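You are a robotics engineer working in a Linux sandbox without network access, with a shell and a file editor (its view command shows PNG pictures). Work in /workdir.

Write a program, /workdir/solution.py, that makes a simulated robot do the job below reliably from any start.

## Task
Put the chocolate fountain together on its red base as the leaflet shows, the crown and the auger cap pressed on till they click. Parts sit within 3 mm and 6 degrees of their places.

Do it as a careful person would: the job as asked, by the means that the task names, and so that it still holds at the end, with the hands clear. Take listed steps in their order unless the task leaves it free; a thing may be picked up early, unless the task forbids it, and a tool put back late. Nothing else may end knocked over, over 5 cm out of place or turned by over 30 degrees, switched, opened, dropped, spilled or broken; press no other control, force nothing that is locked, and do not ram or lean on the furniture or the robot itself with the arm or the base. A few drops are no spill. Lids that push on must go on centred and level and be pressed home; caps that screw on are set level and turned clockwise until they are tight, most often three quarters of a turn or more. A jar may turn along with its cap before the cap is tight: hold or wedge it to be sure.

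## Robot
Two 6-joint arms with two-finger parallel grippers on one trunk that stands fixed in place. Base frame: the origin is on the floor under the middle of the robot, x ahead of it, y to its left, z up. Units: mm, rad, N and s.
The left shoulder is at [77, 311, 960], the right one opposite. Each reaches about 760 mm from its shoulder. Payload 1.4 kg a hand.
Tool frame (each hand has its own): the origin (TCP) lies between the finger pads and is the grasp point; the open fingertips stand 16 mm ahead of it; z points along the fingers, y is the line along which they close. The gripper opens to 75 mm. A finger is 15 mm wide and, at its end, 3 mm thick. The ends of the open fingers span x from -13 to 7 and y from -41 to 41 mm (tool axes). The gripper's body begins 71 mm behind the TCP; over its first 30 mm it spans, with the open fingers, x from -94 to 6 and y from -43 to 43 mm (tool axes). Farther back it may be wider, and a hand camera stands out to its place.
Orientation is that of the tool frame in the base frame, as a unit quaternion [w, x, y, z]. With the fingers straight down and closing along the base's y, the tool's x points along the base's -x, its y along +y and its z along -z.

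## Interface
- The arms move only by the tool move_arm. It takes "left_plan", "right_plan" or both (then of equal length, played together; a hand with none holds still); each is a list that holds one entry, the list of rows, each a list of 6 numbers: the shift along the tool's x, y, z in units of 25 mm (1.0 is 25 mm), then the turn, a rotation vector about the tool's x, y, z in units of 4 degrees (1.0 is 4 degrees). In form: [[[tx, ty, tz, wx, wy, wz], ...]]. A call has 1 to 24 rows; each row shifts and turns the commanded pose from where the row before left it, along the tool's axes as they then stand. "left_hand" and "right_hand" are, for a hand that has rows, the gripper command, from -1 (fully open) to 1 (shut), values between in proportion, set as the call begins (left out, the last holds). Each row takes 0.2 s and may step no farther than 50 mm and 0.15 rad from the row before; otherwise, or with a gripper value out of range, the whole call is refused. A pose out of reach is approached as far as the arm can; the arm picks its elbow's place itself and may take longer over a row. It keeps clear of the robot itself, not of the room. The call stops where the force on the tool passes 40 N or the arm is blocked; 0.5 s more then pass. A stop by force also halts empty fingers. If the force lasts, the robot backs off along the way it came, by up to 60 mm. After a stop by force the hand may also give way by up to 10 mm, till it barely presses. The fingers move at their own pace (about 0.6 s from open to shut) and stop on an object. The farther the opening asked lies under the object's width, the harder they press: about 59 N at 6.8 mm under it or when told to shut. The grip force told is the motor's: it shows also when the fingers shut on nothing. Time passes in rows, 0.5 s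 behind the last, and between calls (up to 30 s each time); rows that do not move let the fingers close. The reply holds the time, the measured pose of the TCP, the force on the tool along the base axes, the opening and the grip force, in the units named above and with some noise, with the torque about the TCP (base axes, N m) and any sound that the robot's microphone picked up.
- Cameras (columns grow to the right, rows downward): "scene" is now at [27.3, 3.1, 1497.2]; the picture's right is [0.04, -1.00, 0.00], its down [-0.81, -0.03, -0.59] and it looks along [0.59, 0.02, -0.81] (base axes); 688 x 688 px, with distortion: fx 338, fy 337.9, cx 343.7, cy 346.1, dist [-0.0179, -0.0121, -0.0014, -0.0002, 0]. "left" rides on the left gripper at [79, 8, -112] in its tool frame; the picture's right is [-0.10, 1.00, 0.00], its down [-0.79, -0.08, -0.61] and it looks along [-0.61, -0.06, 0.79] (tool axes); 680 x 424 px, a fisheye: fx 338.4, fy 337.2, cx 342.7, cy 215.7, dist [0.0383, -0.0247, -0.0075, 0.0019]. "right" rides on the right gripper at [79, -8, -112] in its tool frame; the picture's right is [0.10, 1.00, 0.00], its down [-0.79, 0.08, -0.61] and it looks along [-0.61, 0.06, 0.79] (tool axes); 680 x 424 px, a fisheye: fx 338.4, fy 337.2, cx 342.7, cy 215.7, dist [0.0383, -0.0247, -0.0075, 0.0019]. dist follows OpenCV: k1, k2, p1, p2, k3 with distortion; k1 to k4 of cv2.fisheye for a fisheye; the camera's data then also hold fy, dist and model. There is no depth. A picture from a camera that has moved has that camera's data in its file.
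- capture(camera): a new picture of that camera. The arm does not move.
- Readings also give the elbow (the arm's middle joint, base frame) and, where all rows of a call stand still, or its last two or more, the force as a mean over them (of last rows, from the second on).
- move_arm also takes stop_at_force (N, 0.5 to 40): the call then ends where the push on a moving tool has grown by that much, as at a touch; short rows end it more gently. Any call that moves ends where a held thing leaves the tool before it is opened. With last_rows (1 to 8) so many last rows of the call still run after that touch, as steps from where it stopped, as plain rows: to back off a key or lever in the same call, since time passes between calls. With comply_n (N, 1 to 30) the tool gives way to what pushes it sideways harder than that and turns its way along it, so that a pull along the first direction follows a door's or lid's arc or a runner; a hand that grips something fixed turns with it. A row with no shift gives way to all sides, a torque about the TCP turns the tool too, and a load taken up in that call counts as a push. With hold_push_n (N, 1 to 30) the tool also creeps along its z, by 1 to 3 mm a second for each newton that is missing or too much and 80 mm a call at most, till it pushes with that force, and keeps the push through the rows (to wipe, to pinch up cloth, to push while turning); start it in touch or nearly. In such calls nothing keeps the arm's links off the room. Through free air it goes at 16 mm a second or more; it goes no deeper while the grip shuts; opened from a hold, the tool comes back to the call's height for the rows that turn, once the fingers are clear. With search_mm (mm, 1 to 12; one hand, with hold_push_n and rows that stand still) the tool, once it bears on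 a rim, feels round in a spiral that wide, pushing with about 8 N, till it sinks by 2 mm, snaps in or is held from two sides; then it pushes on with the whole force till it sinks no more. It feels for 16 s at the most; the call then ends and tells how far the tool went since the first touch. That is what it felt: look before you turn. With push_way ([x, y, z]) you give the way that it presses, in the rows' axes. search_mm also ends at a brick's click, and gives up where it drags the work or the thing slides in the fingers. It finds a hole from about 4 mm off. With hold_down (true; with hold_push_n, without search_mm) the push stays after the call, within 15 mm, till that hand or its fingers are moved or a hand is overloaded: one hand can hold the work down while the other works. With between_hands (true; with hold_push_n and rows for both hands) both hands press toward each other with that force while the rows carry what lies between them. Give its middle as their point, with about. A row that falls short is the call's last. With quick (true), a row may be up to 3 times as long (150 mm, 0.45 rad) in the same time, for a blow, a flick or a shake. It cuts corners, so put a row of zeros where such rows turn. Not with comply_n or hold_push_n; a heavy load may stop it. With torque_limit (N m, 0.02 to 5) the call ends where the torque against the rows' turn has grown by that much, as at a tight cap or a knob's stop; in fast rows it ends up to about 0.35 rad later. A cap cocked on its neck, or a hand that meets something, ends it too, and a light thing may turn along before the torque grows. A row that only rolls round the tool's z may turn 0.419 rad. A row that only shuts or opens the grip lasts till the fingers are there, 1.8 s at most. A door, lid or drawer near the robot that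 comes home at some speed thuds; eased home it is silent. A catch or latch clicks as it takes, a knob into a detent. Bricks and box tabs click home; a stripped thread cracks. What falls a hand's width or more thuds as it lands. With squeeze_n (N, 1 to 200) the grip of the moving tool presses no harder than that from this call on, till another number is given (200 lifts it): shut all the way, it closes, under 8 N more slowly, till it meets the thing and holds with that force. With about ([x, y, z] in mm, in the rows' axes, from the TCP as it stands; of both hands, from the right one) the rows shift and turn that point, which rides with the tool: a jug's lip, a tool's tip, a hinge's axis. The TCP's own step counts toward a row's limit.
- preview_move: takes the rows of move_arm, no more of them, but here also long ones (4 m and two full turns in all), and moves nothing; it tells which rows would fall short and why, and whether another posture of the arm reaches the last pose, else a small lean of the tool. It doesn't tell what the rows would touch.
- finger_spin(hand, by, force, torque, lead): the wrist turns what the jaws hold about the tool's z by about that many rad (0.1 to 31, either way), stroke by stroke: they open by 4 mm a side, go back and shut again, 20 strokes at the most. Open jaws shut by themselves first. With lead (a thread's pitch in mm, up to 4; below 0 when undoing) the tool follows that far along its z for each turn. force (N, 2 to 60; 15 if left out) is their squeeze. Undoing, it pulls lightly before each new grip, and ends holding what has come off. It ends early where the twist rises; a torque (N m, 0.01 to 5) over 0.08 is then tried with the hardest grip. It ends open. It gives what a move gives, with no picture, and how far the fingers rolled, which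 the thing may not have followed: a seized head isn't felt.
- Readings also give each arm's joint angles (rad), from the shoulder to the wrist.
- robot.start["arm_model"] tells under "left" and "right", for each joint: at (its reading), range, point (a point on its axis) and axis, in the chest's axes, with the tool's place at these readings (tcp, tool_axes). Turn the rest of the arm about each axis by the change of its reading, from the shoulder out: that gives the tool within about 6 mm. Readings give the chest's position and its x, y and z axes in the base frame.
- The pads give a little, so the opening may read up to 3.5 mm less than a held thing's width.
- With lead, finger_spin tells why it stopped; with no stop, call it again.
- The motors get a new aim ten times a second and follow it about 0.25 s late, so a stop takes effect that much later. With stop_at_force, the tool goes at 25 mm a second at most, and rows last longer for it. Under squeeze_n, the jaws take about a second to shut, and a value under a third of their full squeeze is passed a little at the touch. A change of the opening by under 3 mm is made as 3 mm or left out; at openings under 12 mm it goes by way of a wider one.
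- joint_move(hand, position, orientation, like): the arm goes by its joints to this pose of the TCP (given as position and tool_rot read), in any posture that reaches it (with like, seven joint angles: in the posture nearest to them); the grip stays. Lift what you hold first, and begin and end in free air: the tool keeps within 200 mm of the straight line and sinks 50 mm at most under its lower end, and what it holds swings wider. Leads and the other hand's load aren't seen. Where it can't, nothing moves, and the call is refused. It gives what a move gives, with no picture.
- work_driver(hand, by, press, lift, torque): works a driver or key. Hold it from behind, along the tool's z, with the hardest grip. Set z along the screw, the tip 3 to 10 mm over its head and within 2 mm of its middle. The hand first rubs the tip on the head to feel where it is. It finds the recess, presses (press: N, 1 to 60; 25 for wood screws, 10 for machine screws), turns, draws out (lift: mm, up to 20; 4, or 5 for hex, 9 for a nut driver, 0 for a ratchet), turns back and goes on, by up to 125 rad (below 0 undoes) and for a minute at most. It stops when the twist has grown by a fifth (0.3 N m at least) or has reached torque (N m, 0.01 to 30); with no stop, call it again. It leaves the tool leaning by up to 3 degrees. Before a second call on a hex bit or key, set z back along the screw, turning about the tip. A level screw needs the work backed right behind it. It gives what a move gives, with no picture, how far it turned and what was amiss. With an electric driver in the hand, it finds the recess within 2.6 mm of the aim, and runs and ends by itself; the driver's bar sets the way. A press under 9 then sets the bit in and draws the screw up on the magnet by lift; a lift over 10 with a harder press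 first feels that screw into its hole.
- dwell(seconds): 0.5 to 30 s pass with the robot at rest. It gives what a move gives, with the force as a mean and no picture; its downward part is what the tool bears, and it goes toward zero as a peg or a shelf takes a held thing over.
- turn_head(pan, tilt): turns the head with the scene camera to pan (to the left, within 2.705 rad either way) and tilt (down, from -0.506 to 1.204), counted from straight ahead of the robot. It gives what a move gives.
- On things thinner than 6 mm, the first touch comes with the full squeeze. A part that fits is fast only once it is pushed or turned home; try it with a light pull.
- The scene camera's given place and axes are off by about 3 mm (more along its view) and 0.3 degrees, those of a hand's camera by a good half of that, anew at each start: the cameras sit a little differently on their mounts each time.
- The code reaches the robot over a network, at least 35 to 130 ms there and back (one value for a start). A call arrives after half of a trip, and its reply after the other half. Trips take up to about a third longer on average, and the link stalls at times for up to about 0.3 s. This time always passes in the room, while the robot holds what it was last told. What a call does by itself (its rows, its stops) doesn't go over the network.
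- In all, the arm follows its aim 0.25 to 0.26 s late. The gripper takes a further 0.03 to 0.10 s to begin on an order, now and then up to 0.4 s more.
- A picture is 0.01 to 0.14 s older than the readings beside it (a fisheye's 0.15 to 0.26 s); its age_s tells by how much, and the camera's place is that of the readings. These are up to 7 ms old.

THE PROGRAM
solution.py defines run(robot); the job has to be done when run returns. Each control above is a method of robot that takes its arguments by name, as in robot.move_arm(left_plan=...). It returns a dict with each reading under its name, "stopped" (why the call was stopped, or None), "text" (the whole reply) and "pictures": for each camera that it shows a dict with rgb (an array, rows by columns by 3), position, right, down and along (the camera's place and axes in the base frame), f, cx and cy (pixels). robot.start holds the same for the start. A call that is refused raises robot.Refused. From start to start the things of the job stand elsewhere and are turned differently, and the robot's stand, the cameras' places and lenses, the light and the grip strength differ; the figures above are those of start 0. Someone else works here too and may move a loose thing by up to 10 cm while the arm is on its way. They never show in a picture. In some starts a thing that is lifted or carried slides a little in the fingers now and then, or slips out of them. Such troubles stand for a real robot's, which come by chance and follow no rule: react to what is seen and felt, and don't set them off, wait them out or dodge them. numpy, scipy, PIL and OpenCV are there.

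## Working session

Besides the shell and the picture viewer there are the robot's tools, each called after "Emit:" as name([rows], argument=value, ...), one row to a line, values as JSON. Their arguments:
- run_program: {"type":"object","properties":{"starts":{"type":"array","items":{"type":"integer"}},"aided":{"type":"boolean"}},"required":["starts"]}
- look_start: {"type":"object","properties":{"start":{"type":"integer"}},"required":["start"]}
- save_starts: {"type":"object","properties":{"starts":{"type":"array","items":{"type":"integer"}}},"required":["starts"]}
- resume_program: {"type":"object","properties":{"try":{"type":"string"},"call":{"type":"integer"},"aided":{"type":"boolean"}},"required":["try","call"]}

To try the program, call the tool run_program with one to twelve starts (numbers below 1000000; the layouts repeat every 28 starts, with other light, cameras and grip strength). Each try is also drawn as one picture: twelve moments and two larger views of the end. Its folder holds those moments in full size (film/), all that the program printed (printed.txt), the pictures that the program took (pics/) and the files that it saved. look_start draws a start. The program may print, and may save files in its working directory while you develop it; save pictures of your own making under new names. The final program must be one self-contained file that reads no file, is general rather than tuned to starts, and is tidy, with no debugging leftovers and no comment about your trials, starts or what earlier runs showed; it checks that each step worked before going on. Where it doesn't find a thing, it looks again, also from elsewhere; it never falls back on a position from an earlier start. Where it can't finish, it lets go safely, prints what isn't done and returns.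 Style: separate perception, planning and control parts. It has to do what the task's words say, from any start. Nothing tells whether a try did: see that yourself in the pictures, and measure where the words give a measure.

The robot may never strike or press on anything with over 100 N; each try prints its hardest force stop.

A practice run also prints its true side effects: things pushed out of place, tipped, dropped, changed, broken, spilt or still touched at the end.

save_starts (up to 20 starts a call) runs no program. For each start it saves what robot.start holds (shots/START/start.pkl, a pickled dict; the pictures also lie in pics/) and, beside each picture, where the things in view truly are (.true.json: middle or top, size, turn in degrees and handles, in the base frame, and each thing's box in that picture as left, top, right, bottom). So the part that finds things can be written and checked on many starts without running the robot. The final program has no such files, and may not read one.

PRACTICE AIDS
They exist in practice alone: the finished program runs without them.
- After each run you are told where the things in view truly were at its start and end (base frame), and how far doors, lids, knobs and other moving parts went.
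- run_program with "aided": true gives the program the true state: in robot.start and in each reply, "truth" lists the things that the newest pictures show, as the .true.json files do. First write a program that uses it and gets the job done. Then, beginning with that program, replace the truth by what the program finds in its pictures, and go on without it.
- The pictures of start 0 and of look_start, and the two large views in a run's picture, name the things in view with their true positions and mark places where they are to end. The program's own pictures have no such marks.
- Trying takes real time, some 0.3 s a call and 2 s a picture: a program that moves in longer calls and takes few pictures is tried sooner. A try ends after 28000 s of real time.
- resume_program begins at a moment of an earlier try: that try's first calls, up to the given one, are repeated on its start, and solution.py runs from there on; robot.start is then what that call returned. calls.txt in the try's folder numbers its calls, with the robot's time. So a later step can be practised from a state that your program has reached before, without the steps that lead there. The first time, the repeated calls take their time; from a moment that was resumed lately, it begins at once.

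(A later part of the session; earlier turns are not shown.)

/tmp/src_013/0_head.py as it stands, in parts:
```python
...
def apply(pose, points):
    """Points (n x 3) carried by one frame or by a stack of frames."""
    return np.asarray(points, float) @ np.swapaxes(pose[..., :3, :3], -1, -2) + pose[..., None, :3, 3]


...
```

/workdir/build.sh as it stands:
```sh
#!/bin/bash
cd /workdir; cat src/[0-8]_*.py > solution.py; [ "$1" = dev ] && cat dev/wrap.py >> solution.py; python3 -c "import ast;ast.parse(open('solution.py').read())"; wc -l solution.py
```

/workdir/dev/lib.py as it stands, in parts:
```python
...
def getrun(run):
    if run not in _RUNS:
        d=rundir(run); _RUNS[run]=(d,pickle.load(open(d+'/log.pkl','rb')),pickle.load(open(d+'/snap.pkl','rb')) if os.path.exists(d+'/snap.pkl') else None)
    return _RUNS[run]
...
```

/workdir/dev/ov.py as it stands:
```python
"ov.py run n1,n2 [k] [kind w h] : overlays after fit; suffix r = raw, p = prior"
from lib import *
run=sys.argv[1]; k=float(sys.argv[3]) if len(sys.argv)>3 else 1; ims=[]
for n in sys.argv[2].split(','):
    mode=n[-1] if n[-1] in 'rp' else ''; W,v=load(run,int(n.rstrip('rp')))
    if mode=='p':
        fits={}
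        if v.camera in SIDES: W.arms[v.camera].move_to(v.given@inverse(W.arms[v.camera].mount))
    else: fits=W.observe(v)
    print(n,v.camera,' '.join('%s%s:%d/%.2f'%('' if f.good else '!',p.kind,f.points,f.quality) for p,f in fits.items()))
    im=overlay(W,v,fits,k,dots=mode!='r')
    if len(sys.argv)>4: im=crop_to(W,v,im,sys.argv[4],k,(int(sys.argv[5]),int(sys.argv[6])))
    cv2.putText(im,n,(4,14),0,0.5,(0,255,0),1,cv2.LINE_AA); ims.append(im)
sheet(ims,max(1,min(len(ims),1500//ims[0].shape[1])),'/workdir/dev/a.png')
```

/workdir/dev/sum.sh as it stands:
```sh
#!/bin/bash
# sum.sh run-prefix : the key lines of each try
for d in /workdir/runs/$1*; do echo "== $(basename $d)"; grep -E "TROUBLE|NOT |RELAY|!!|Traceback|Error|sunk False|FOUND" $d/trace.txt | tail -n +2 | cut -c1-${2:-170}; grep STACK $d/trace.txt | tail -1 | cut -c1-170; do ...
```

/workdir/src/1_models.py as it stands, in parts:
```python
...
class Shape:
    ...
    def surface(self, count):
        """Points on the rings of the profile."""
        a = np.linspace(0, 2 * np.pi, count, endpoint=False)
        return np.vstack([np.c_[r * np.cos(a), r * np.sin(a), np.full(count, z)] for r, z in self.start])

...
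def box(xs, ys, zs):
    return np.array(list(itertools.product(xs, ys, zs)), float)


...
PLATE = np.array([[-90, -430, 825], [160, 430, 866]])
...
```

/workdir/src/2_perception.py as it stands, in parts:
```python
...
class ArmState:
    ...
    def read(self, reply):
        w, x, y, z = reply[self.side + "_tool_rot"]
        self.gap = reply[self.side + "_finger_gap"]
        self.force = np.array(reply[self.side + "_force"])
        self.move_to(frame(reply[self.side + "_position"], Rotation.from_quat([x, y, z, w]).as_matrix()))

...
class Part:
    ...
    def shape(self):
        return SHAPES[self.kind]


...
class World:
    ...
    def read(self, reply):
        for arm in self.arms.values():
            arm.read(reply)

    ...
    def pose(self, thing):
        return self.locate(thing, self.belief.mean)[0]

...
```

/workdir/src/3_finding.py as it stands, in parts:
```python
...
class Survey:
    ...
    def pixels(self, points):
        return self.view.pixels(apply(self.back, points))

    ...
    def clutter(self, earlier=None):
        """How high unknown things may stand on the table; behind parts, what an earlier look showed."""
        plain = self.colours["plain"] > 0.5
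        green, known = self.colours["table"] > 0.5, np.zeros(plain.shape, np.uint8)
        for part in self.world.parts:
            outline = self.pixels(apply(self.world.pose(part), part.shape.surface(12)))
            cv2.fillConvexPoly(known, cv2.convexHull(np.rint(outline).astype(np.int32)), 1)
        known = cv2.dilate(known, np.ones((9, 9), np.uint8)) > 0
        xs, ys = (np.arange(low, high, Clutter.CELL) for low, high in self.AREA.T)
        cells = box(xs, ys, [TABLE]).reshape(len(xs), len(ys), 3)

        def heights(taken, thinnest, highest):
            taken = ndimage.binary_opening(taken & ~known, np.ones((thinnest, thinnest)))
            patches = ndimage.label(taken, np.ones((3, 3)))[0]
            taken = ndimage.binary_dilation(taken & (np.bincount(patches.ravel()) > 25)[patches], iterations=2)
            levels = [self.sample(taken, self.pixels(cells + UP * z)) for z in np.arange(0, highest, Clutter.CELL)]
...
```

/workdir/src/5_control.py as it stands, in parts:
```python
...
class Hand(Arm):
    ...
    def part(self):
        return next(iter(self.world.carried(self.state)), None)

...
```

View /workdir/dev/a.png

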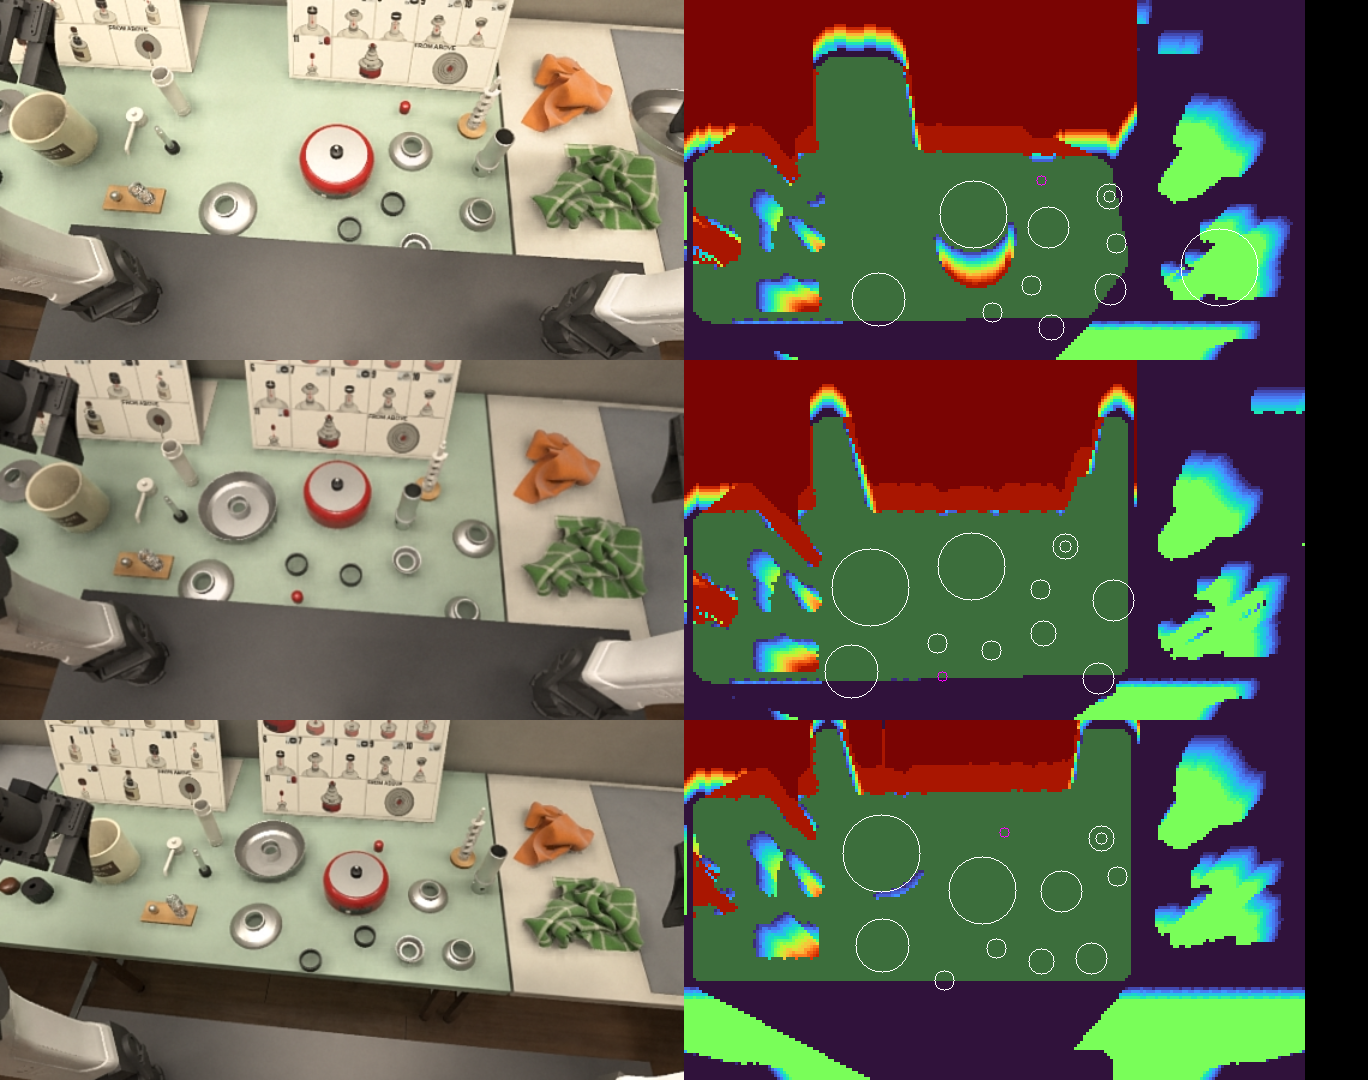

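```bash
cd /workdir; python3 - <<'E'
def sub(path,old,new):
    s=open(path).read(); assert s.count(old)==1,(path,old[:60]); open(path,'w').write(s.replace(old,new))
F='src/3_finding.py'
sub(F,'''        for part in self.world.parts:
            outline = self.pixels(apply(self.world.pose(part), part.shape.surface(12)))
            cv2.fillConvexPoly(known, cv2.convexHull(np.rint(outline).astype(np.int32)), 1)
''','''        plate = box(PLATE[:, 0], np.linspace(*PLATE[:, 1], 9), PLATE[:, 2])
        for body in [plate] + [apply(self.world.pose(part), part.shape.surface(12)) for part in self.world.parts]:
            cv2.fillConvexPoly(known, cv2.convexHull(np.rint(self.pixels(body)).astype(np.int32)), 1)
''')
E
./build.sh dev; cd dev; export OMP_NUM_THREADS=1 OPENBLAS_NUM_THREADS=1; python3 t_plan.py 013_start48:2,012_start29 & python3 t_plan.py 012_start45,012_start49; wait
```

```text
1935 solution.py
012_start45 [434.  45.] 16s RELAY small tier [ 210. -210.]->[ 376. -184.] r-30 5.0 | cap:r48 4.8
013_start48:2 [350.  34.] 20s RELAY spacer [224.   2.]->[592. 248.] l20 7.4 | spa:r48 2.7 | RELAY crown [ 192. -115.]->[ 328. -184.] r-30 4.7
012_start49 [403.  44.] 11s RELAY crown [279.  48.]->[ 280. -136.] r20 3.9 | spa:r48 2.3
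012_start29 [507.  24.] 11s RELAY cap [622. -21.]->[ 592. -112.] r48 5.2
```

Emit:
run_program(starts=[48,29,45,49,32,39])

```text
start 48: the program ran to its end; ended at 768 s after 573 calls; force stops 0; side effects: none; picture: runs/014_start48/film.png
truly, at the start (base frame, mm): fountain base middle [413.0, 44.0, 772.0], turned -94.0 degrees; fountain basin middle [431.0, 227.0, 745.0], turned -93.0 degrees; fountain auger middle [450.0, -227.0, 819.0], turned -110.0 degrees; fountain tower middle [358.0, -241.0, 797.0], turned 36.0 degrees; large tier middle [244.0, 234.0, 743.0], turned -122.0 degrees; tier spacer middle [273.0, -72.0, 738.0], turned -68.0 degrees; medium tier middle [388.0, -106.0, 743.0], turned -83.0 degrees; tier spacer middle [220.0, 5.0, 738.0], turned -114.0 degrees; small tier middle [266.0, -230.0, 743.0], turned -84.0 degrees; fountain crown middle [188.0, -112.0, 742.0], turned 3.0 degrees; auger cap middle [481.0, -92.0, 742.0], turned 58.0 degrees; peg stand middle [450.0, -227.0, 741.0], turned -110.0 degrees; pump spring middle [250.0, 383.0, 768.0], turned -90.0 degrees; pump plunger middle [360.0, 363.0, 774.0], turned -90.0 degrees; pump barrel middle [450.0, 362.0, 794.0], turned -90.0 degrees; green tea towel middle [327.0, -458.0, 747.0], its own corners [[306.0, -369.0, 731.0], [265.0, -425.0, 731.0], [400.0, -537.0, 731.0], [425.0, -411.0, 732.0]], 27% lying open
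truly, at the end (base frame, mm): fountain base middle [414.0, 44.0, 772.0], turned -94.0 degrees; fountain basin middle [414.0, 45.0, 803.0], turned -88.0 degrees; fountain auger middle [413.0, 45.0, 881.0], turned -104.0 degrees; fountain tower middle [414.0, 45.0, 869.0], turned 47.0 degrees; large tier middle [415.0, 45.0, 849.0], turned -165.0 degrees; tier spacer middle [414.0, 45.0, 871.0], turned -39.0 degrees; medium tier middle [414.0, 45.0, 880.0], turned -107.0 degrees; tier spacer middle [414.0, 46.0, 902.0], turned 167.0 degrees; small tier middle [413.0, 45.0, 911.0], turned -42.0 degrees; fountain crown middle [277.0, -169.0, 742.0], turned -19.0 degrees; auger cap middle [481.0, -92.0, 742.0], turned 58.0 degrees; pump spring middle [250.0, 383.0, 768.0], turned -90.0 degrees; valve ball middle [250.0, 443.0, 749.0], turned -90.0 degrees; green tea towel middle [327.0, -458.0, 747.0], its own corners [[306.0, -369.0, 731.0], [265.0, -425.0, 731.0], [400.0, -537.0, 731.0], [425.0, -411.0, 732.0]], 27% lying open; pump plunger middle [360.0, 363.0, 774.0], turned -90.0 degrees; sauce crock middle [360.0, 573.0, 782.0], turned -90.0 degrees
Trouble: the left arm stopped short: stopped in row 5 (left hand): the held thing left the tool; the commanded pose is now the measured one
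Trouble: the crown does not show between the fingers
Trouble: the crown is out of reach
Trouble: the crown is out of reach
Trouble: the crown is out of reach
Trouble: the crown is out of reach
Trouble: the crown is out of reach
Trouble: the crown is out of reach
Not mounted: crown, cap
wall 706 cpu 67

start 29: the program ran to its end; ended at 908 s after 685 calls; force stops 0; side effects: none; picture: runs/014_start29/film.png
truly, at the start (base frame, mm): fountain base middle [502.0, 25.0, 772.0], turned -86.0 degrees; fountain basin middle [575.0, 226.0, 745.0], turned -82.0 degrees; fountain auger middle [605.0, -212.0, 819.0], turned -119.0 degrees; fountain tower middle [530.0, -245.0, 797.0], turned -2.0 degrees; large tier middle [392.0, 224.0, 743.0], turned 147.0 degrees; tier spacer middle [323.0, 100.0, 738.0], turned 22.0 degrees; medium tier middle [499.0, -133.0, 743.0], turned -91.0 degrees; tier spacer middle [385.0, -3.0, 738.0], turned -90.0 degrees; small tier middle [366.0, -193.0, 743.0], turned 174.0 degrees; fountain crown middle [360.0, -92.0, 742.0], turned 106.0 degrees; auger cap middle [617.0, -19.0, 742.0], turned -55.0 degrees; pump spring middle [400.0, 383.0, 768.0], turned -90.0 degrees; peg stand middle [605.0, -212.0, 741.0], turned -119.0 degrees; green tea towel middle [477.0, -458.0, 747.0], its own corners [[456.0, -369.0, 731.0], [415.0, -425.0, 731.0], [550.0, -536.0, 731.0], [575.0, -411.0, 732.0]], 27% lying open
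truly, at the end (base frame, mm): fountain base middle [502.0, 25.0, 772.0], turned -86.0 degrees; fountain basin middle [503.0, 25.0, 803.0], turned -129.0 degrees; fountain auger middle [502.0, 25.0, 881.0], turned -75.0 degrees; fountain tower middle [503.0, 26.0, 869.0], turned 40.0 degrees; large tier middle [504.0, 25.0, 849.0], turned 165.0 degrees; medium tier middle [504.0, 26.0, 880.0], turned -97.0 degrees; small tier middle [504.0, 25.0, 911.0], turned -179.0 degrees; fountain crown middle [503.0, 26.0, 938.0], turned 139.0 degrees; auger cap middle [503.0, 25.0, 961.0], turned -60.0 degrees; pump spring middle [400.0, 383.0, 768.0], turned -90.0 degrees; valve ball middle [400.0, 443.0, 749.0], turned -90.0 degrees; small parts board middle [400.0, 413.0, 742.0], turned -90.0 degrees; green tea towel middle [477.0, -458.0, 747.0], its own corners [[456.0, -369.0, 731.0], [415.0, -425.0, 731.0], [550.0, -536.0, 731.0], [575.0, -411.0, 732.0]], 27% lying open; pump plunger middle [510.0, 363.0, 774.0], turned -90.0 degrees; sauce crock middle [510.0, 573.0, 782.0], turned -90.0 degrees; spout head middle [538.0, 448.0, 747.0], turned -90.0 degrees
Trouble: the right arm finds no free path
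Trouble: the right arm finds no free path
Trouble: the crown is not where it was
The fountain is together.
wall 904 cpu 73

start 45: the program ran to its end; ended at 853 s after 643 calls; force stops 0; side effects: none; picture: runs/014_start45/film.png
truly, at the start (base frame, mm): fountain base middle [427.0, 44.0, 772.0], turned 99.0 degrees; fountain basin middle [386.0, 244.0, 745.0], turned -88.0 degrees; fountain auger middle [466.0, -145.0, 819.0], turned -93.0 degrees; fountain tower middle [383.0, -94.0, 797.0], turned -61.0 degrees; large tier middle [220.0, 282.0, 743.0], turned 179.0 degrees; tier spacer middle [261.0, 4.0, 738.0], turned -50.0 degrees; medium tier middle [360.0, -240.0, 743.0], turned -5.0 degrees; tier spacer middle [274.0, 111.0, 738.0], turned -28.0 degrees; small tier middle [204.0, -210.0, 743.0], turned 121.0 degrees; fountain crown middle [295.0, -101.0, 742.0], turned -107.0 degrees; auger cap middle [209.0, 102.0, 742.0], turned 61.0 degrees; peg stand middle [466.0, -145.0, 741.0], turned -93.0 degrees; pump plunger middle [360.0, 363.0, 774.0], turned -90.0 degrees; pump barrel middle [450.0, 363.0, 794.0], turned -90.0 degrees; pump spring middle [250.0, 383.0, 768.0], turned -90.0 degrees; leaflet middle [639.0, 33.0, 863.0], turned -90.0 degrees
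truly, at the end (base frame, mm): fountain base middle [428.0, 44.0, 772.0], turned 99.0 degrees; fountain basin middle [428.0, 44.0, 803.0], turned -77.0 degrees; fountain auger middle [428.0, 44.0, 881.0], turned -65.0 degrees; fountain tower middle [429.0, 44.0, 869.0], turned -95.0 degrees; large tier middle [429.0, 44.0, 849.0], turned 95.0 degrees; medium tier middle [429.0, 43.0, 880.0], turned -17.0 degrees; small tier middle [429.0, 44.0, 912.0], turned 104.0 degrees; fountain crown middle [429.0, 44.0, 938.0], turned -89.0 degrees; auger cap middle [428.0, 44.0, 961.0], turned -19.0 degrees; pump spring middle [250.0, 383.0, 768.0], turned -90.0 degrees; green tea towel middle [327.0, -458.0, 747.0], its own corners [[306.0, -369.0, 731.0], [265.0, -425.0, 731.0], [400.0, -537.0, 731.0], [425.0, -411.0, 732.0]], 27% lying open; pump plunger middle [360.0, 363.0, 774.0], turned -90.0 degrees; valve ball middle [250.0, 443.0, 749.0], turned -90.0 degrees; sauce crock middle [360.0, 573.0, 782.0], turned -90.0 degrees; pump barrel middle [450.0, 363.0, 794.0], turned -90.0 degrees; spout head middle [388.0, 448.0, 747.0], turned -90.0 degrees
The fountain is together.
wall 810 cpu 71

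start 49: the program ran to its end; ended at 596 s after 421 calls; force stops 0; side effects: none; picture: runs/014_start49/film.png
truly, at the start (base frame, mm): fountain base middle [398.0, 39.0, 772.0], turned -86.0 degrees; fountain basin middle [430.0, 229.0, 745.0], turned -92.0 degrees; fountain auger middle [527.0, -222.0, 819.0], turned -94.0 degrees; fountain tower middle [416.0, -241.0, 797.0], turned 100.0 degrees; large tier middle [236.0, 188.0, 743.0], turned -174.0 degrees; tier spacer middle [227.0, 300.0, 738.0], turned 140.0 degrees; medium tier middle [382.0, -143.0, 743.0], turned -162.0 degrees; tier spacer middle [260.0, -49.0, 738.0], turned 107.0 degrees; small tier middle [254.0, -254.0, 743.0], turned 15.0 degrees; fountain crown middle [275.0, 44.0, 742.0], turned 79.0 degrees; auger cap middle [230.0, -184.0, 742.0], turned 9.0 degrees; peg stand middle [527.0, -222.0, 741.0], turned -94.0 degrees; green tea towel middle [327.0, -458.0, 747.0], its own corners [[306.0, -369.0, 731.0], [265.0, -425.0, 731.0], [400.0, -537.0, 731.0], [425.0, -411.0, 732.0]], 27% lying open; orange napkin middle [550.0, -431.0, 748.0], its own corners [[585.0, -424.0, 731.0], [628.0, -464.0, 738.0], [615.0, -472.0, 734.0], [469.0, -329.0, 731.0]], 23% lying open; leaflet middle [639.0, 37.0, 863.0], turned -89.0 degrees; pump plunger middle [360.0, 363.0, 774.0], turned -90.0 degrees
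truly, at the end (base frame, mm): fountain base middle [398.0, 39.0, 772.0], turned -86.0 degrees; fountain basin middle [399.0, 40.0, 803.0], turned -87.0 degrees; fountain auger middle [399.0, 41.0, 881.0], turned -29.0 degrees; fountain tower middle [399.0, 40.0, 869.0], turned 106.0 degrees; large tier middle [399.0, 40.0, 849.0], turned 125.0 degrees; tier spacer middle [227.0, 300.0, 738.0], turned 140.0 degrees; medium tier middle [399.0, 40.0, 880.0], turned 180.0 degrees; small tier middle [254.0, -254.0, 743.0], turned 15.0 degrees; fountain crown middle [221.0, 78.0, 742.0], turned 80.0 degrees; auger cap middle [230.0, -184.0, 742.0], turned 9.0 degrees; pump spring middle [250.0, 383.0, 768.0], turned -90.0 degrees; green tea towel middle [327.0, -458.0, 747.0], its own corners [[306.0, -369.0, 731.0], [265.0, -425.0, 731.0], [400.0, -537.0, 731.0], [425.0, -411.0, 732.0]], 27% lying open; pump plunger middle [360.0, 363.0, 774.0], turned -90.0 degrees; valve ball middle [250.0, 443.0, 749.0], turned -90.0 degrees; sauce crock middle [360.0, 573.0, 782.0], turned -90.0 degrees; pump barrel middle [450.0, 362.0, 794.0], turned -90.0 degrees
Trouble: the crown is not where it was
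Trouble: the fingers missed the auger
Trouble: the right arm finds no free path
Trouble: the right arm finds no free path
Trouble: the right arm finds no free path
Trouble: the right arm finds no free path
Trouble: the right arm finds no free path
Trouble: the right arm finds no free path
Trouble: the right arm finds no free path
Trouble: the right arm finds no free path
Trouble: the right arm finds no free path
Trouble: the right arm finds no free path
Not mounted: spacer, small tier, crown, cap
wall 579 cpu 87

start 32: the program ran to its end; ended at 838 s after 599 calls; force stops 0; side effects: none; picture: runs/014_start32/film.png
truly, at the start (base frame, mm): fountain base middle [487.0, -75.0, 772.0], turned -89.0 degrees; fountain basin middle [535.0, 109.0, 745.0], turned -95.0 degrees; fountain auger middle [544.0, -338.0, 819.0], turned -76.0 degrees; fountain tower middle [597.0, -129.0, 797.0], turned 90.0 degrees; large tier middle [324.0, 85.0, 743.0], turned -87.0 degrees; tier spacer middle [388.0, 192.0, 738.0], turned 82.0 degrees; medium tier middle [475.0, -230.0, 743.0], turned -88.0 degrees; tier spacer middle [280.0, -184.0, 738.0], turned 68.0 degrees; small tier middle [362.0, -279.0, 743.0], turned -87.0 degrees; fountain crown middle [363.0, -186.0, 742.0], turned -6.0 degrees; auger cap middle [463.0, -365.0, 742.0], turned 177.0 degrees; pump spring middle [350.0, 283.0, 768.0], turned -90.0 degrees; valve ball middle [350.0, 343.0, 749.0], turned -90.0 degrees; small parts board middle [350.0, 313.0, 742.0], turned -90.0 degrees; sauce crock middle [460.0, 473.0, 782.0], turned -90.0 degrees; pump plunger middle [460.0, 263.0, 774.0], turned -90.0 degrees
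truly, at the end (base frame, mm): fountain base middle [487.0, -75.0, 772.0], turned -89.0 degrees; fountain basin middle [488.0, -75.0, 803.0], turned -84.0 degrees; fountain auger middle [487.0, -76.0, 881.0], turned -36.0 degrees; fountain tower middle [488.0, -74.0, 869.0], turned 53.0 degrees; large tier middle [488.0, -74.0, 849.0], turned -105.0 degrees; medium tier middle [488.0, -74.0, 880.0], turned -105.0 degrees; small tier middle [489.0, -75.0, 911.0], turned -79.0 degrees; fountain crown middle [488.0, -74.0, 938.0], turned -1.0 degrees; auger cap middle [487.0, -75.0, 961.0], turned -118.0 degrees; sauce crock middle [460.0, 473.0, 782.0], turned -90.0 degrees; valve ball middle [350.0, 343.0, 749.0], turned -90.0 degrees; pump spring middle [350.0, 283.0, 768.0], turned -90.0 degrees; small parts board middle [350.0, 313.0, 742.0], turned -90.0 degrees; green tea towel middle [427.0, -558.0, 747.0], its own corners [[406.0, -469.0, 731.0], [365.0, -525.0, 731.0], [500.0, -637.0, 731.0], [525.0, -511.0, 732.0]], 27% lying open; spout head middle [488.0, 347.0, 747.0], turned -90.0 degrees; pump plunger middle [460.0, 263.0, 774.0], turned -90.0 degrees
Trouble: the crown is not where it was
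The fountain is together.
wall 780 cpu 54

start 39: the program ran to its end; ended at 632 s after 501 calls; force stops 0; side effects: fountain tower is still touched; picture: runs/014_start39/film.png
truly, at the start (base frame, mm): fountain base middle [530.0, -15.0, 772.0], turned -87.0 degrees; fountain basin middle [533.0, 173.0, 745.0], turned -89.0 degrees; fountain auger middle [564.0, -279.0, 819.0], turned -95.0 degrees; fountain tower middle [489.0, -290.0, 797.0], turned 48.0 degrees; large tier middle [365.0, 183.0, 743.0], turned -103.0 degrees; tier spacer middle [334.0, 43.0, 738.0], turned -5.0 degrees; medium tier middle [491.0, -171.0, 743.0], turned -79.0 degrees; tier spacer middle [313.0, -67.0, 738.0], turned -132.0 degrees; small tier middle [345.0, -304.0, 743.0], turned 41.0 degrees; fountain crown middle [384.0, -187.0, 742.0], turned 124.0 degrees; auger cap middle [653.0, -261.0, 742.0], turned 94.0 degrees; peg stand middle [564.0, -279.0, 741.0], turned -95.0 degrees; green tea towel middle [427.0, -508.0, 747.0], its own corners [[406.0, -419.0, 731.0], [365.0, -475.0, 731.0], [500.0, -587.0, 731.0], [525.0, -461.0, 732.0]], 27% lying open; pump spring middle [350.0, 333.0, 768.0], turned -90.0 degrees; pump plunger middle [460.0, 313.0, 774.0], turned -90.0 degrees; orange napkin middle [650.0, -481.0, 748.0], its own corners [[685.0, -474.0, 731.0], [728.0, -514.0, 738.0], [715.0, -522.0, 734.0], [569.0, -379.0, 731.0]], 23% lying open
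truly, at the end (base frame, mm): fountain base middle [530.0, -15.0, 772.0], turned -87.0 degrees; fountain basin middle [531.0, -15.0, 803.0], turned -107.0 degrees; fountain auger middle [589.0, -10.0, 866.0], turned -82.0 degrees; fountain tower middle [554.0, 214.0, 842.0], turned 108.0 degrees; large tier middle [365.0, 183.0, 743.0], turned -103.0 degrees; tier spacer middle [334.0, 43.0, 738.0], turned -5.0 degrees; medium tier middle [491.0, -171.0, 743.0], turned -79.0 degrees; tier spacer middle [313.0, -67.0, 738.0], turned -132.0 degrees; small tier middle [345.0, -304.0, 743.0], turned 41.0 degrees; fountain crown middle [384.0, -187.0, 742.0], turned 124.0 degrees; auger cap middle [653.0, -261.0, 742.0], turned 94.0 degrees; pump barrel middle [550.0, 312.0, 794.0], turned -90.0 degrees; pump plunger middle [460.0, 313.0, 774.0], turned -90.0 degrees; spout head middle [488.0, 397.0, 747.0], turned -90.0 degrees; valve ball middle [350.0, 393.0, 749.0], turned -90.0 degrees; pump spring middle [350.0, 333.0, 768.0], turned -90.0 degrees
Trouble: the tower does not show between the fingers
Trouble: the tower does not find its way on
Trouble: the tower does not show between the fingers
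Trouble: the tower does not find its way on
Trouble: the tower does not show between the fingers
Trouble: the tower does not find its way on
Trouble: the tower does not show between the fingers
Trouble: the tower does not find its way on
Trouble: the tower does not come down on the table
Trouble: the tower does not come down on the table
Trouble: the tower does not come down on the table
Trouble: the tower does not come down on the table
Not mounted: tower, large tier, spacer, medium tier, spacer, small tier, crown, cap
wall 739 cpu 65
```

```bash
cd /workdir/dev; ./sum.sh 014 120 | awk '!s[substr($0,index($0," "))]++ || /==/' | cut -c1-125
```

```text
== 014_start29
[27] PICK cap 622,-21,730 right tilt 48 yaw 66 cost 5.2 RELAY to 592,-112,730
[27] TROUBLE in travel : the right arm finds no free path
[29] PICK cap 622,-21,730 right tilt 36 yaw 42 cost 5.9 RELAY to 592,-112,730
[69] FOUND cap 595,-112,730
[561] TROUBLE in aim_at : the crown is not where it was
[564] FOUND cro 391,-6,730
[618]    !! move_arm None ['heard: snap']
[681] STACK base 507.2,24.1,729.9 | sml 1.3,-0.8,168.6 0.3 | cro 0.7,-0.3,196.8 0.7 | cap -0.0,-0.6,219.0 0.4 t=900
== 014_start32
[197] FOUND stn 545,-339,730
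[485] FOUND cro 296,-168,730
[595] STACK base 491.4,-75.4,729.8 | sml 1.2,-0.2,168.6 0.3 | cro 0.4,0.0,196.6 0.5 | cap -0.4,-1.2,219.0 0.6 t=776
== 014_start39
[133] FOUND stn 560,-278,730
[164] TROUBLE in inspect : the tower does not show between the fingers
[206] TROUBLE in thread : the tower does not find its way on
[447]  sunk False
[447] TROUBLE in set_down : the tower does not come down on the table
[128] STACK base 530.2,-14.7,729.7 | bsn 0.2,-0.4,58.7 0.4 | aug 0.4,-0.3,72.3 0.4 t=149
== 014_start45
[427] PICK small tier 210,-210,730 right tilt -30 yaw -6 cost 5.0 RELAY to 376,-184,730
[467] FOUND sml 376,-184,730
[639] STACK base 434.1,45.4,729.7 | sml 0.5,0.4,169.0 1.0 | cro 0.3,0.4,196.9 0.7 | cap -0.2,0.8,219.2 0.4 t=806
== 014_start48
[142] FOUND stn 451,-228,730
[489] PICK crown 192,-115,730 right tilt -30 yaw 0 cost 4.5 RELAY to 304,-160,730
[529] FOUND cro 303,-160,731
[554]    !! move_arm stopped in row 5 (left hand): the held thing left the tool; the commanded pose is now the measured 
[554] TROUBLE in send : the left arm stopped short: stopped in row 5 (left hand): the held thing left the tool; the comm
[564] TROUBLE in inspect : the crown does not show between the fingers
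[568] FOUND cro 281,-173,730
[568] TROUBLE in advance : the crown is out of reach
[484] STACK base 418.2,41.1,729.8 | med 0.5,0.6,137.3 0.2 | spa 1.7,0.9,164.6 0.1 | sml -0.1,0.9,168.3 0.4 t=602
== 014_start49
[27] PICK crown 279,48,730 right tilt 20 yaw 150 cost 3.9 RELAY to 280,-136,730
[42] FOUND cro 224,82,730
[115] TROUBLE in pick : the fingers missed the auger
[120] FOUND stn 537,-210,730
[236] FOUND stn 532,-209,730
[408] STACK base 402.8,44.2,729.7 | lar 1.3,1.1,106.4 0.1 | spa 1.0,1.2,133.6 0.3 | med 1.3,0.4,137.5 0.1 t=528
```

```bash
cd /workdir/dev; export OMP_NUM_THREADS=1 OPENBLAS_NUM_THREADS=1; awk -F'[][]' '$2>=150 && $2<=172' ../runs/014_start39/trace.txt | cut -c1-130; python3 - <<'E'
from lib import *
d,L,S=getrun('014_start39'); print([(n,S[n]['camera'][0]) for n in sorted(k for k in S if not isinstance(k,tuple)) if 120<n<175])
E
```

```text
[154]  grip right 0 gap 33.2 at 489.8,-289.7,807.8 lead -2.0,3.2,-0.3
[158]    see ri !tow:33
[158]    see ri !tow:35
[158]    see ri tow:53
[158]   held 58.4,-2.1,39.2,50.5 gap 33.2 at 493.5,-290.5,782.2
[158] MOUNT tower
[160]  travel right 533,-14,1053 yaw 46 tilt 50
[162]  travel left 447,96,934 yaw -53 tilt 41
[164]    see ri !tow:46
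[164]    see ri !tow:46
[164]    see ri !tow:48
[164]    see le bsn:82 !aug:19
[164] TROUBLE in inspect : the tower does not show between the fingers
[164] WITHDRAW left 75.0
[164] WITHDRAW right 33.2
[165]   steer 2.8 h=250.5 off -0.6,-0.2 ln 0.8,-0.0 stall 0.0 lead -0.0,0.2,-0.0 F -3,-1,-2
[167]  travel left 321,448,1006 yaw -12 tilt 22
[169]  travel right 330,-446,1005 yaw 11 tilt 23
[170]    see sc bsn:94 lar:85 med:87 sml:82 cro:83 !aug:33 !tow:43 spa:100 spa:100 stn:94 bas:100 cap:100
[170] MOUNT tower
[172]  travel right 528,-14,1044 yaw 48 tilt 49
[(127, 'l'), (128, 'r'), (133, 's'), (136, 'r'), (143, 'r'), (158, 'r'), (163, 'r'), (164, 'l'), (170, 's')]
```

View /workdir/runs/014_start39/film.png

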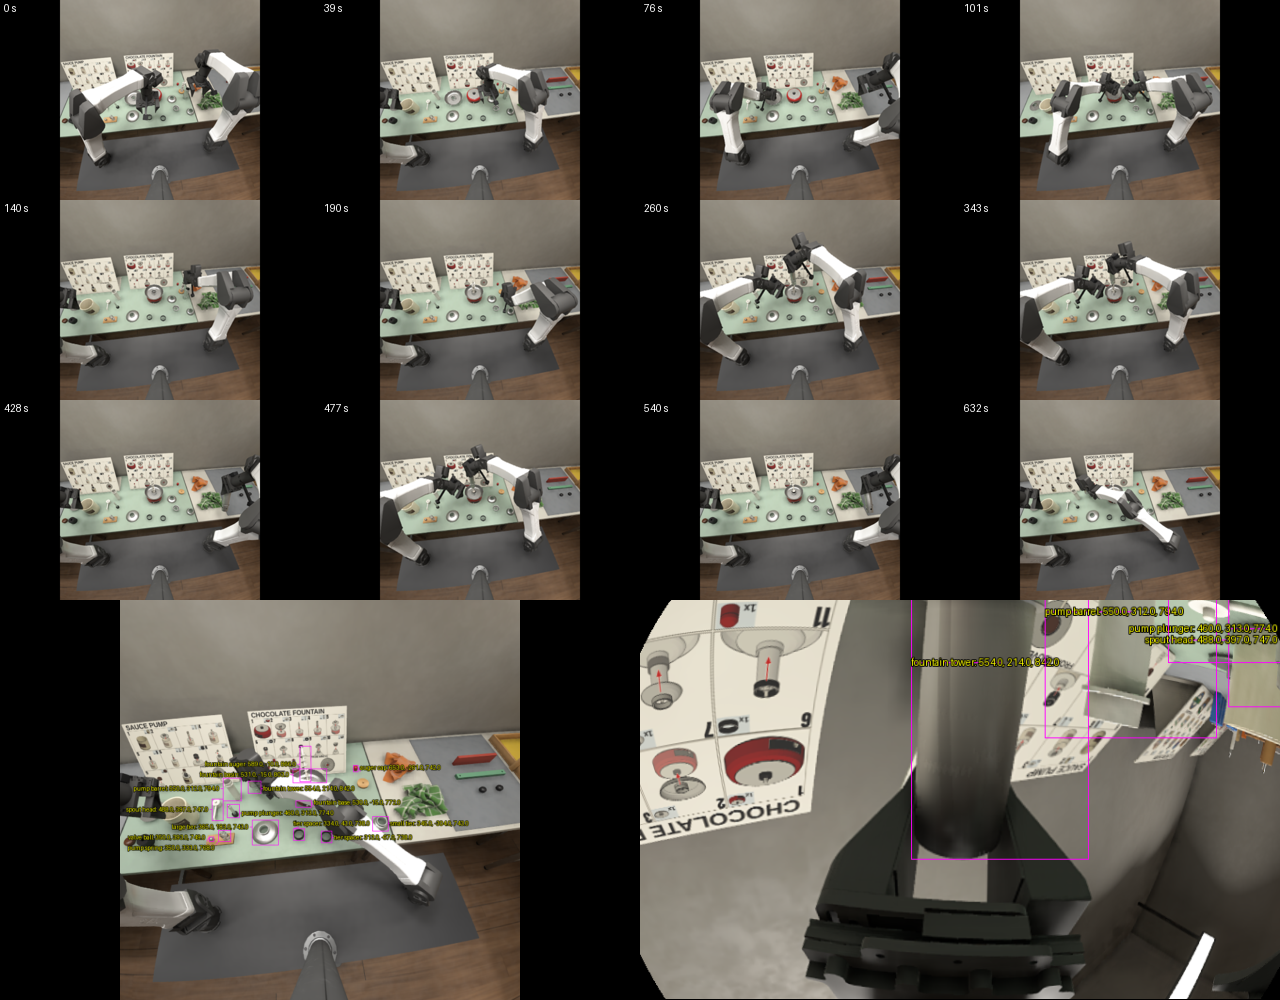

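```bash
cd /workdir/dev; export OMP_NUM_THREADS=1 OPENBLAS_NUM_THREADS=1; awk -F'[][]' '$2>=133 && $2<=153' ../runs/014_start39/trace.txt | cut -c1-130; python3 ov.py 014_start39 143,158,163,164 1.1 | cut -c1-150
```

```text
[133]    see sc bsn:92 lar:88 med:85 sml:85 tow:69 cro:83 !aug:18 spa:100 spa:100 !stn:55 bas:100 cap:100
[133] FOUND stn 560,-278,730
[133] PICK tower 489,-291,730 right tilt 58 yaw -24 cost 0.6 
[135]  travel right 451,-276,904 yaw -25 tilt 58
[136]    see ri tow:89
[143]    see ri tow:84
143 right tower:266/0.84 medium tier:247/0.91 stand:81/1.00 cap:36/1.00
158 right !tower:227/0.35 stand:40/0.93 medium tier:42/0.81 cap:34/1.00
163 right !tower:224/0.46
164 left basin:514/0.83 !auger:120/0.16 crown:119/0.70 small tier:98/0.76 medium tier:89/0.85 spacer:79/0.97 base:49/1.00 stand:44/0.91 cap:16/1.00
```

View /workdir/dev/a.png

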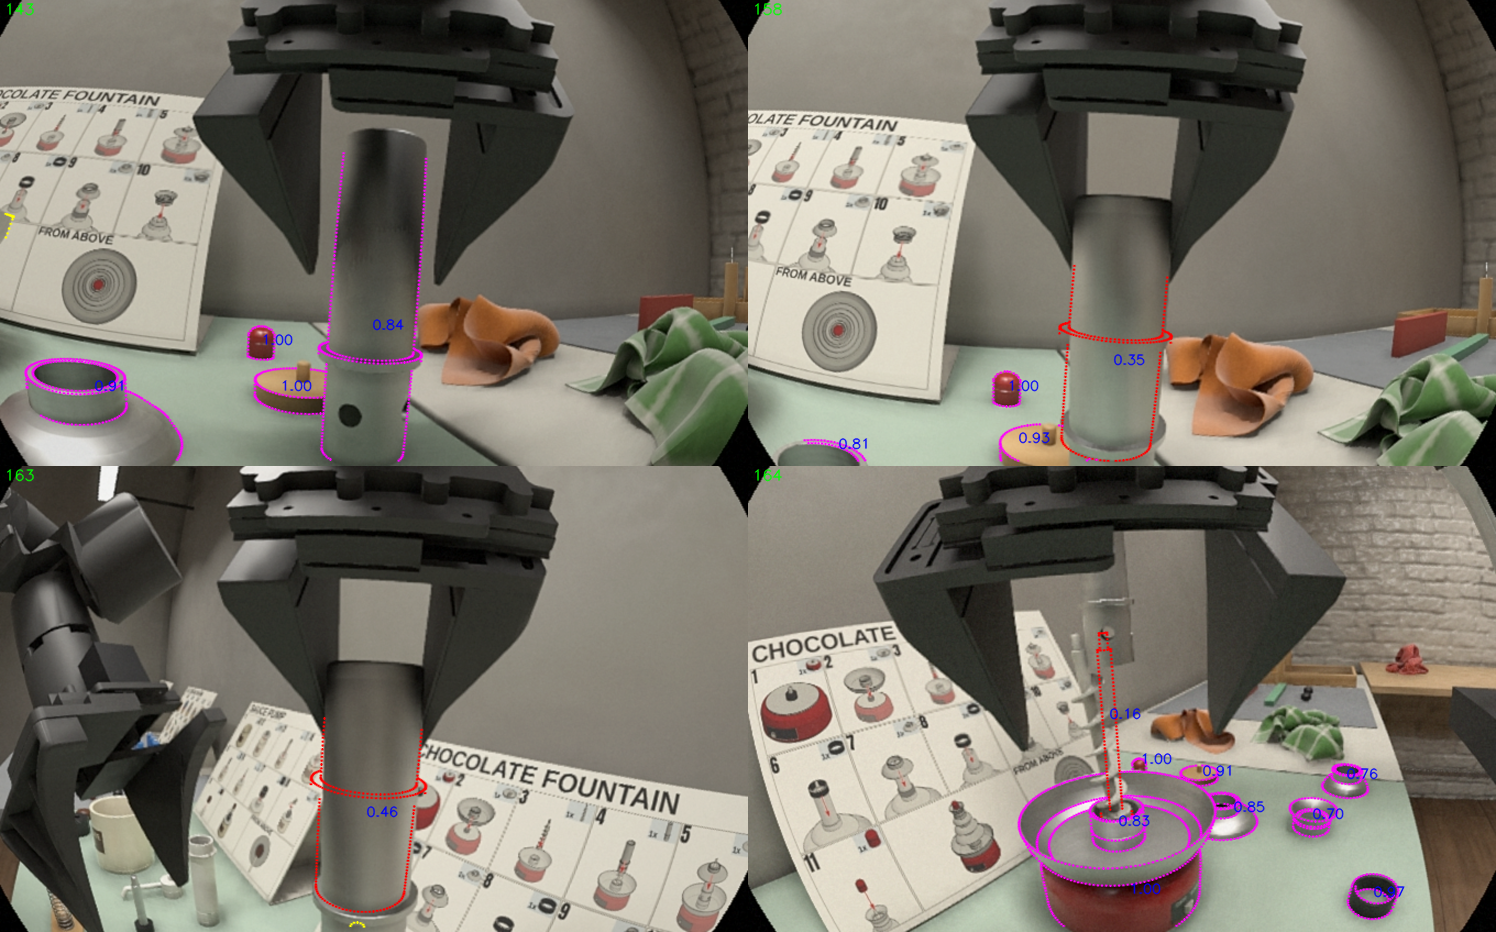

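```bash
cd /workdir/dev; export OMP_NUM_THREADS=1 OPENBLAS_NUM_THREADS=1; awk -F'[][]' '$2>=528 && $2<=569' ../runs/014_start48/trace.txt | cut -c1-140; echo; awk -F'[][]' '$2>=98 && $2<=121' ../runs/014_start49/trace.txt | cut -c1-140;  awk -F'[][]' '$2>=412 && $2<=415' ../runs/014_start49/trace.txt | cut -c1-140; python3 ov.py 014_start48 564,568 1.1 | cut -c1-150
```

```text
[528]  travel right 320,-449,1012 yaw 11 tilt 22
[529]    see sc bsn:106 sml:90 cro:93 lar:89 stn:94 med:84 bas:93 aug:89 tow:72 cap:100
[529] FOUND cro 303,-160,731
[529] PICK crown 303,-160,731 left tilt 50 yaw -66 cost 0.1 
[532]  travel left 288,-120,801 yaw -66 tilt 49
[533]    see le cro:82
[540]    see le cro:80
[551]  grip left 0 gap 53.8 at 301.1,-152.6,759.6 lead -0.2,3.9,-0.3
[554]    !! move_arm stopped in row 5 (left hand): the held thing left the tool; the commanded pose is now the measured one ['stopped in row
[554] TROUBLE in send : the left arm stopped short: stopped in row 5 (left hand): the held thing left the tool; the commanded pose is now th
[554] WITHDRAW left 5.5
[557] WITHDRAW right 69.5
[560]  travel left 318,449,1012 yaw -10 tilt 23
[561]    see sc bsn:105 !cro:12 sml:87 lar:92 stn:100 med:87 bas:90 aug:89 tow:72 cap:100
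[561] SETDOWN
[563]  travel left 489,206,804 yaw -11 tilt 49
[564]    see le !cro:18 bsn:58 lar:93 med:63 bas:73 !sml:54 !spa:0 spa:100
[564]    see le !cro:17 bsn:56 lar:91 med:60 bas:77 sml:61 !spa:0 spa:100
[564]    see le !cro:26 bsn:57 lar:90 med:58 bas:81 sml:73 !spa:0 spa:100
[564] TROUBLE in inspect : the crown does not show between the fingers
[564] WITHDRAW left 0.0
[565]  grip left 70 gap 70.5 at 489.7,205.9,804.3 lead 0.0,0.0,0.0
[565] WITHDRAW right 69.5
[567]  travel left 321,451,1005 yaw -9 tilt 22
[568]    see sc bsn:106 sml:85 lar:86 stn:100 med:84 bas:90 aug:94 tow:72 cap:100
[568] FOUND cro 281,-173,730
[568] TROUBLE in advance : the crown is out of reach
[568] WITHDRAW left 70.5
[568] WITHDRAW right 69.5
[569]    see sc bsn:107 sml:88 cro:102 lar:92 stn:97 med:90 bas:90 aug:94 tow:72 cap:100
[569] TROUBLE in advance : the crown is out of reach
[569] WITHDRAW left 70.5
[569] WITHDRAW right 69.5

[104]    see ri aug:66
[115]  grip right 0 gap 16.3 at 530.1,-214.5,878.8 lead -1.5,0.9,2.1
[115] TROUBLE in pick : the fingers missed the auger
[115] WITHDRAW left 75.0
[115] WITHDRAW right 16.3
[116]  grip right 24 gap 24.3 at 530.1,-214.8,878.5 lead 0.0,0.0,0.0
[119]  travel right 317,-448,1012 yaw 8 tilt 22
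[120]    see sc bsn:98 lar:83 med:87 sml:91 tow:78 cro:88 !aug:50 bas:64 spa:100 spa:100 !stn:42 cap:100
[120] FOUND stn 537,-210,730
[120] PICK auger 537,-210,740 right tilt 55 yaw -18 cost 0.4 
[412]  travel right 320,-450,1012 yaw 9 tilt 22
[413]    see sc bsn:101 sml:93 med:78 cro:93 spa:100 lar:69 stn:91 bas:93 !tow:47 aug:107 cap:100
[413] PICK spacer 230,305,730 right tilt 48 yaw 90 cost 2.3 
[413] TROUBLE in travel : the right arm finds no free path
[413] WITHDRAW left 56.8
[413] WITHDRAW right 74.7
[414]    see sc bsn:103 sml:93 med:79 cro:87 spa:100 lar:72 stn:91 bas:93 !tow:47 aug:112 cap:100
[414] PICK spacer 230,305,730 right tilt 48 yaw 90 cost 2.3 
[414] TROUBLE in travel : the right arm finds no free path
[414] WITHDRAW left 56.8
[414] WITHDRAW right 74.7
[415]    see sc bsn:104 sml:89 med:76 cro:91 spa:100 lar:67 stn:94 bas:93 !tow:50 aug:112 cap:100
[415] PICK spacer 230,305,730 right tilt 43 yaw 90 cost 2.8 
[415] TROUBLE in travel : the right arm finds no free path
[415] WITHDRAW left 56.8
[415] WITHDRAW right 74.7
564 left !crown:273/0.16 basin:197/0.58 large tier:138/0.93 medium tier:87/0.63 base:70/0.73 !small tier:41/0.54 !spacer:18/0.00 spacer:18/1.00
568 scene basin:152/1.06 small tier:67/0.85 large tier:37/0.86 stand:35/1.00 medium tier:31/0.84 base:30/0.90 auger:24/0.94 tower:18/0.72 cap:16/1.00
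```

View /workdir/dev/a.png

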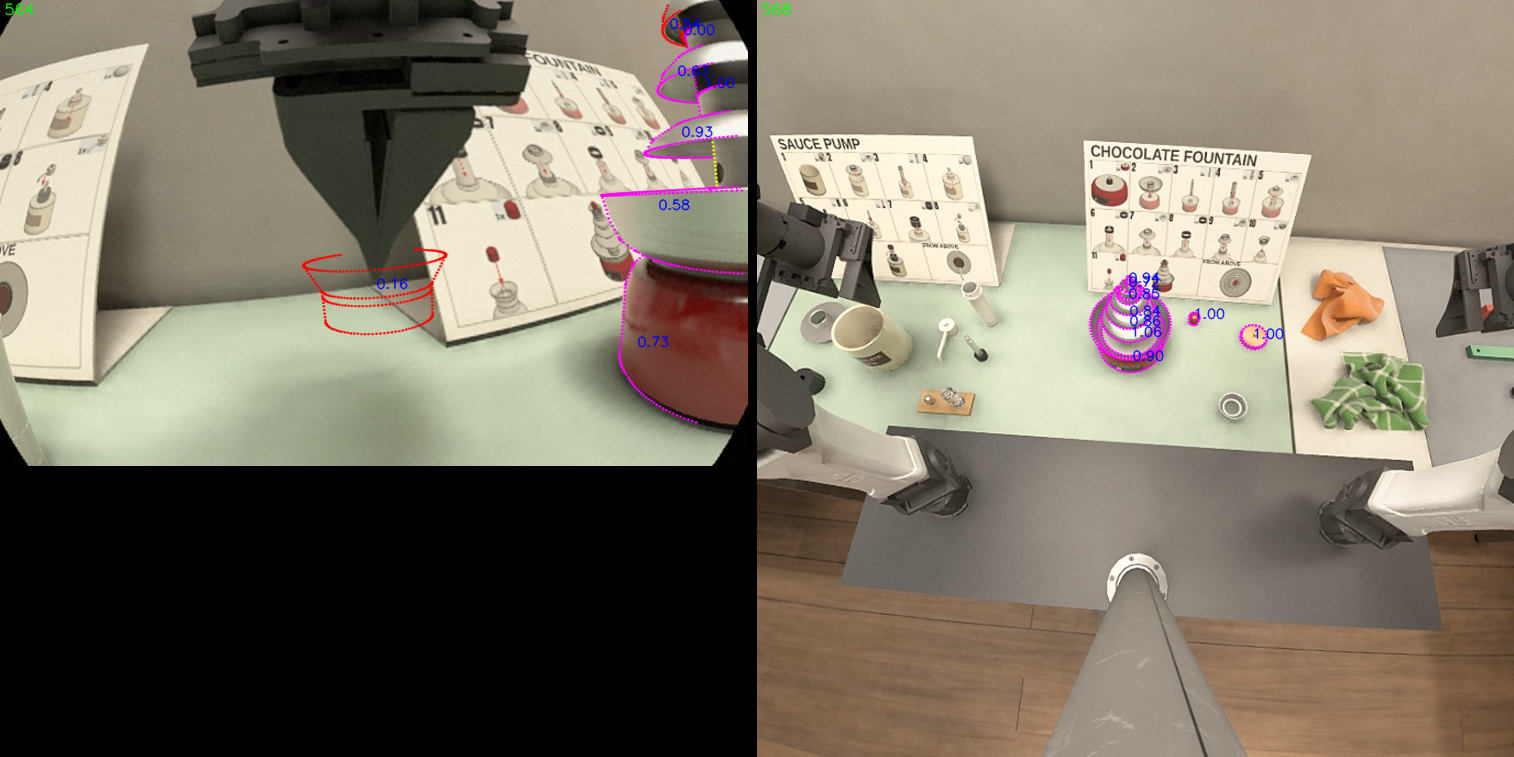

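```bash
cd /workdir/dev; export OMP_NUM_THREADS=1 OPENBLAS_NUM_THREADS=1; awk -F'[][]' '($2>=92 && $2<=103) || ($2>120 && $2<150)' ../runs/014_start49/trace.txt | cut -c1-140; python3 - <<'E'
from lib import *
d,L,S=getrun('014_start49'); print([(n,S[n]['camera'][0]) for n in sorted(k for k in S if not isinstance(k,tuple)) if 85<n<150])
for n in range(98,116): print(n,L[n][0],L[n][2].get('right_position'),L[n][2].get('right_finger_gap'),end=' | ')
E
```

```text
[93]  travel right 323,-451,1011 yaw 8 tilt 21
[94]    see sc bsn:96 lar:82 med:88 sml:87 tow:74 cro:90 !aug:48 bas:66 spa:100 spa:100 stn:97 cap:100
[94] PICK auger 535,-216,740 right tilt 55 yaw -18 cost 0.4 
[96]  travel right 494,-206,931 yaw -18 tilt 55
[97]    see ri aug:72
[122]  travel right 496,-200,927 yaw -18 tilt 55
[123]    see ri aug:70
[130]    see ri aug:89
[141]  grip right 0 gap 8.7 at 535.6,-209.3,879.2 lead -1.5,-0.2,0.5
[145]    see ri aug:80
[145]   held 109.2,1.1,85.4,54.0 gap 8.7 at 540.7,-209.3,785.6
[145] MOUNT auger
[147]  travel right 402,38,983 yaw 47 tilt 54
[149]  travel left 314,155,938 yaw -54 tilt 41
[(88, 'l'), (89, 'r'), (94, 's'), (97, 'r'), (104, 'r'), (120, 's'), (123, 'r'), (130, 'r'), (145, 'r')]
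98 move_arm [495.2, -210.7, 911.8] 24.3 | 99 move_arm [492.4, -211.8, 908.0] 24.3 | 100 move_arm [492.7, -211.5, 907.5] 24.3 | 101 move_arm [492.6, -212.0, 908.0] 24.3 | 102 move_arm [491.4, -212.8, 906.9] 24.3 | 103 move_arm [514.2, -217.6, 879.9] 24.3 | 104 capture None None | 105 move_arm [528.0, -223.5, 874.1] 24.3 | 106 move_arm [530.3, -222.8, 875.2] 24.3 | 107 move_arm [528.5, -223.6, 873.5] 24.3 | 108 move_arm [527.4, -223.5, 873.2] 24.3 | 109 move_arm [527.3, -223.2, 873.2] 24.3 | 110 move_arm [527.1, -221.7, 872.4] 24.3 | 111 move_arm [526.9, -222.0, 871.0] 24.3 | 112 move_arm [526.9, -221.5, 870.7] 24.3 | 113 move_arm [526.7, -221.8, 870.5] 24.3 | 114 move_arm [527.1, -222.1, 870.8] 24.3 | 115 move_arm [527.1, -222.2, 870.9] 16.3 | 
```

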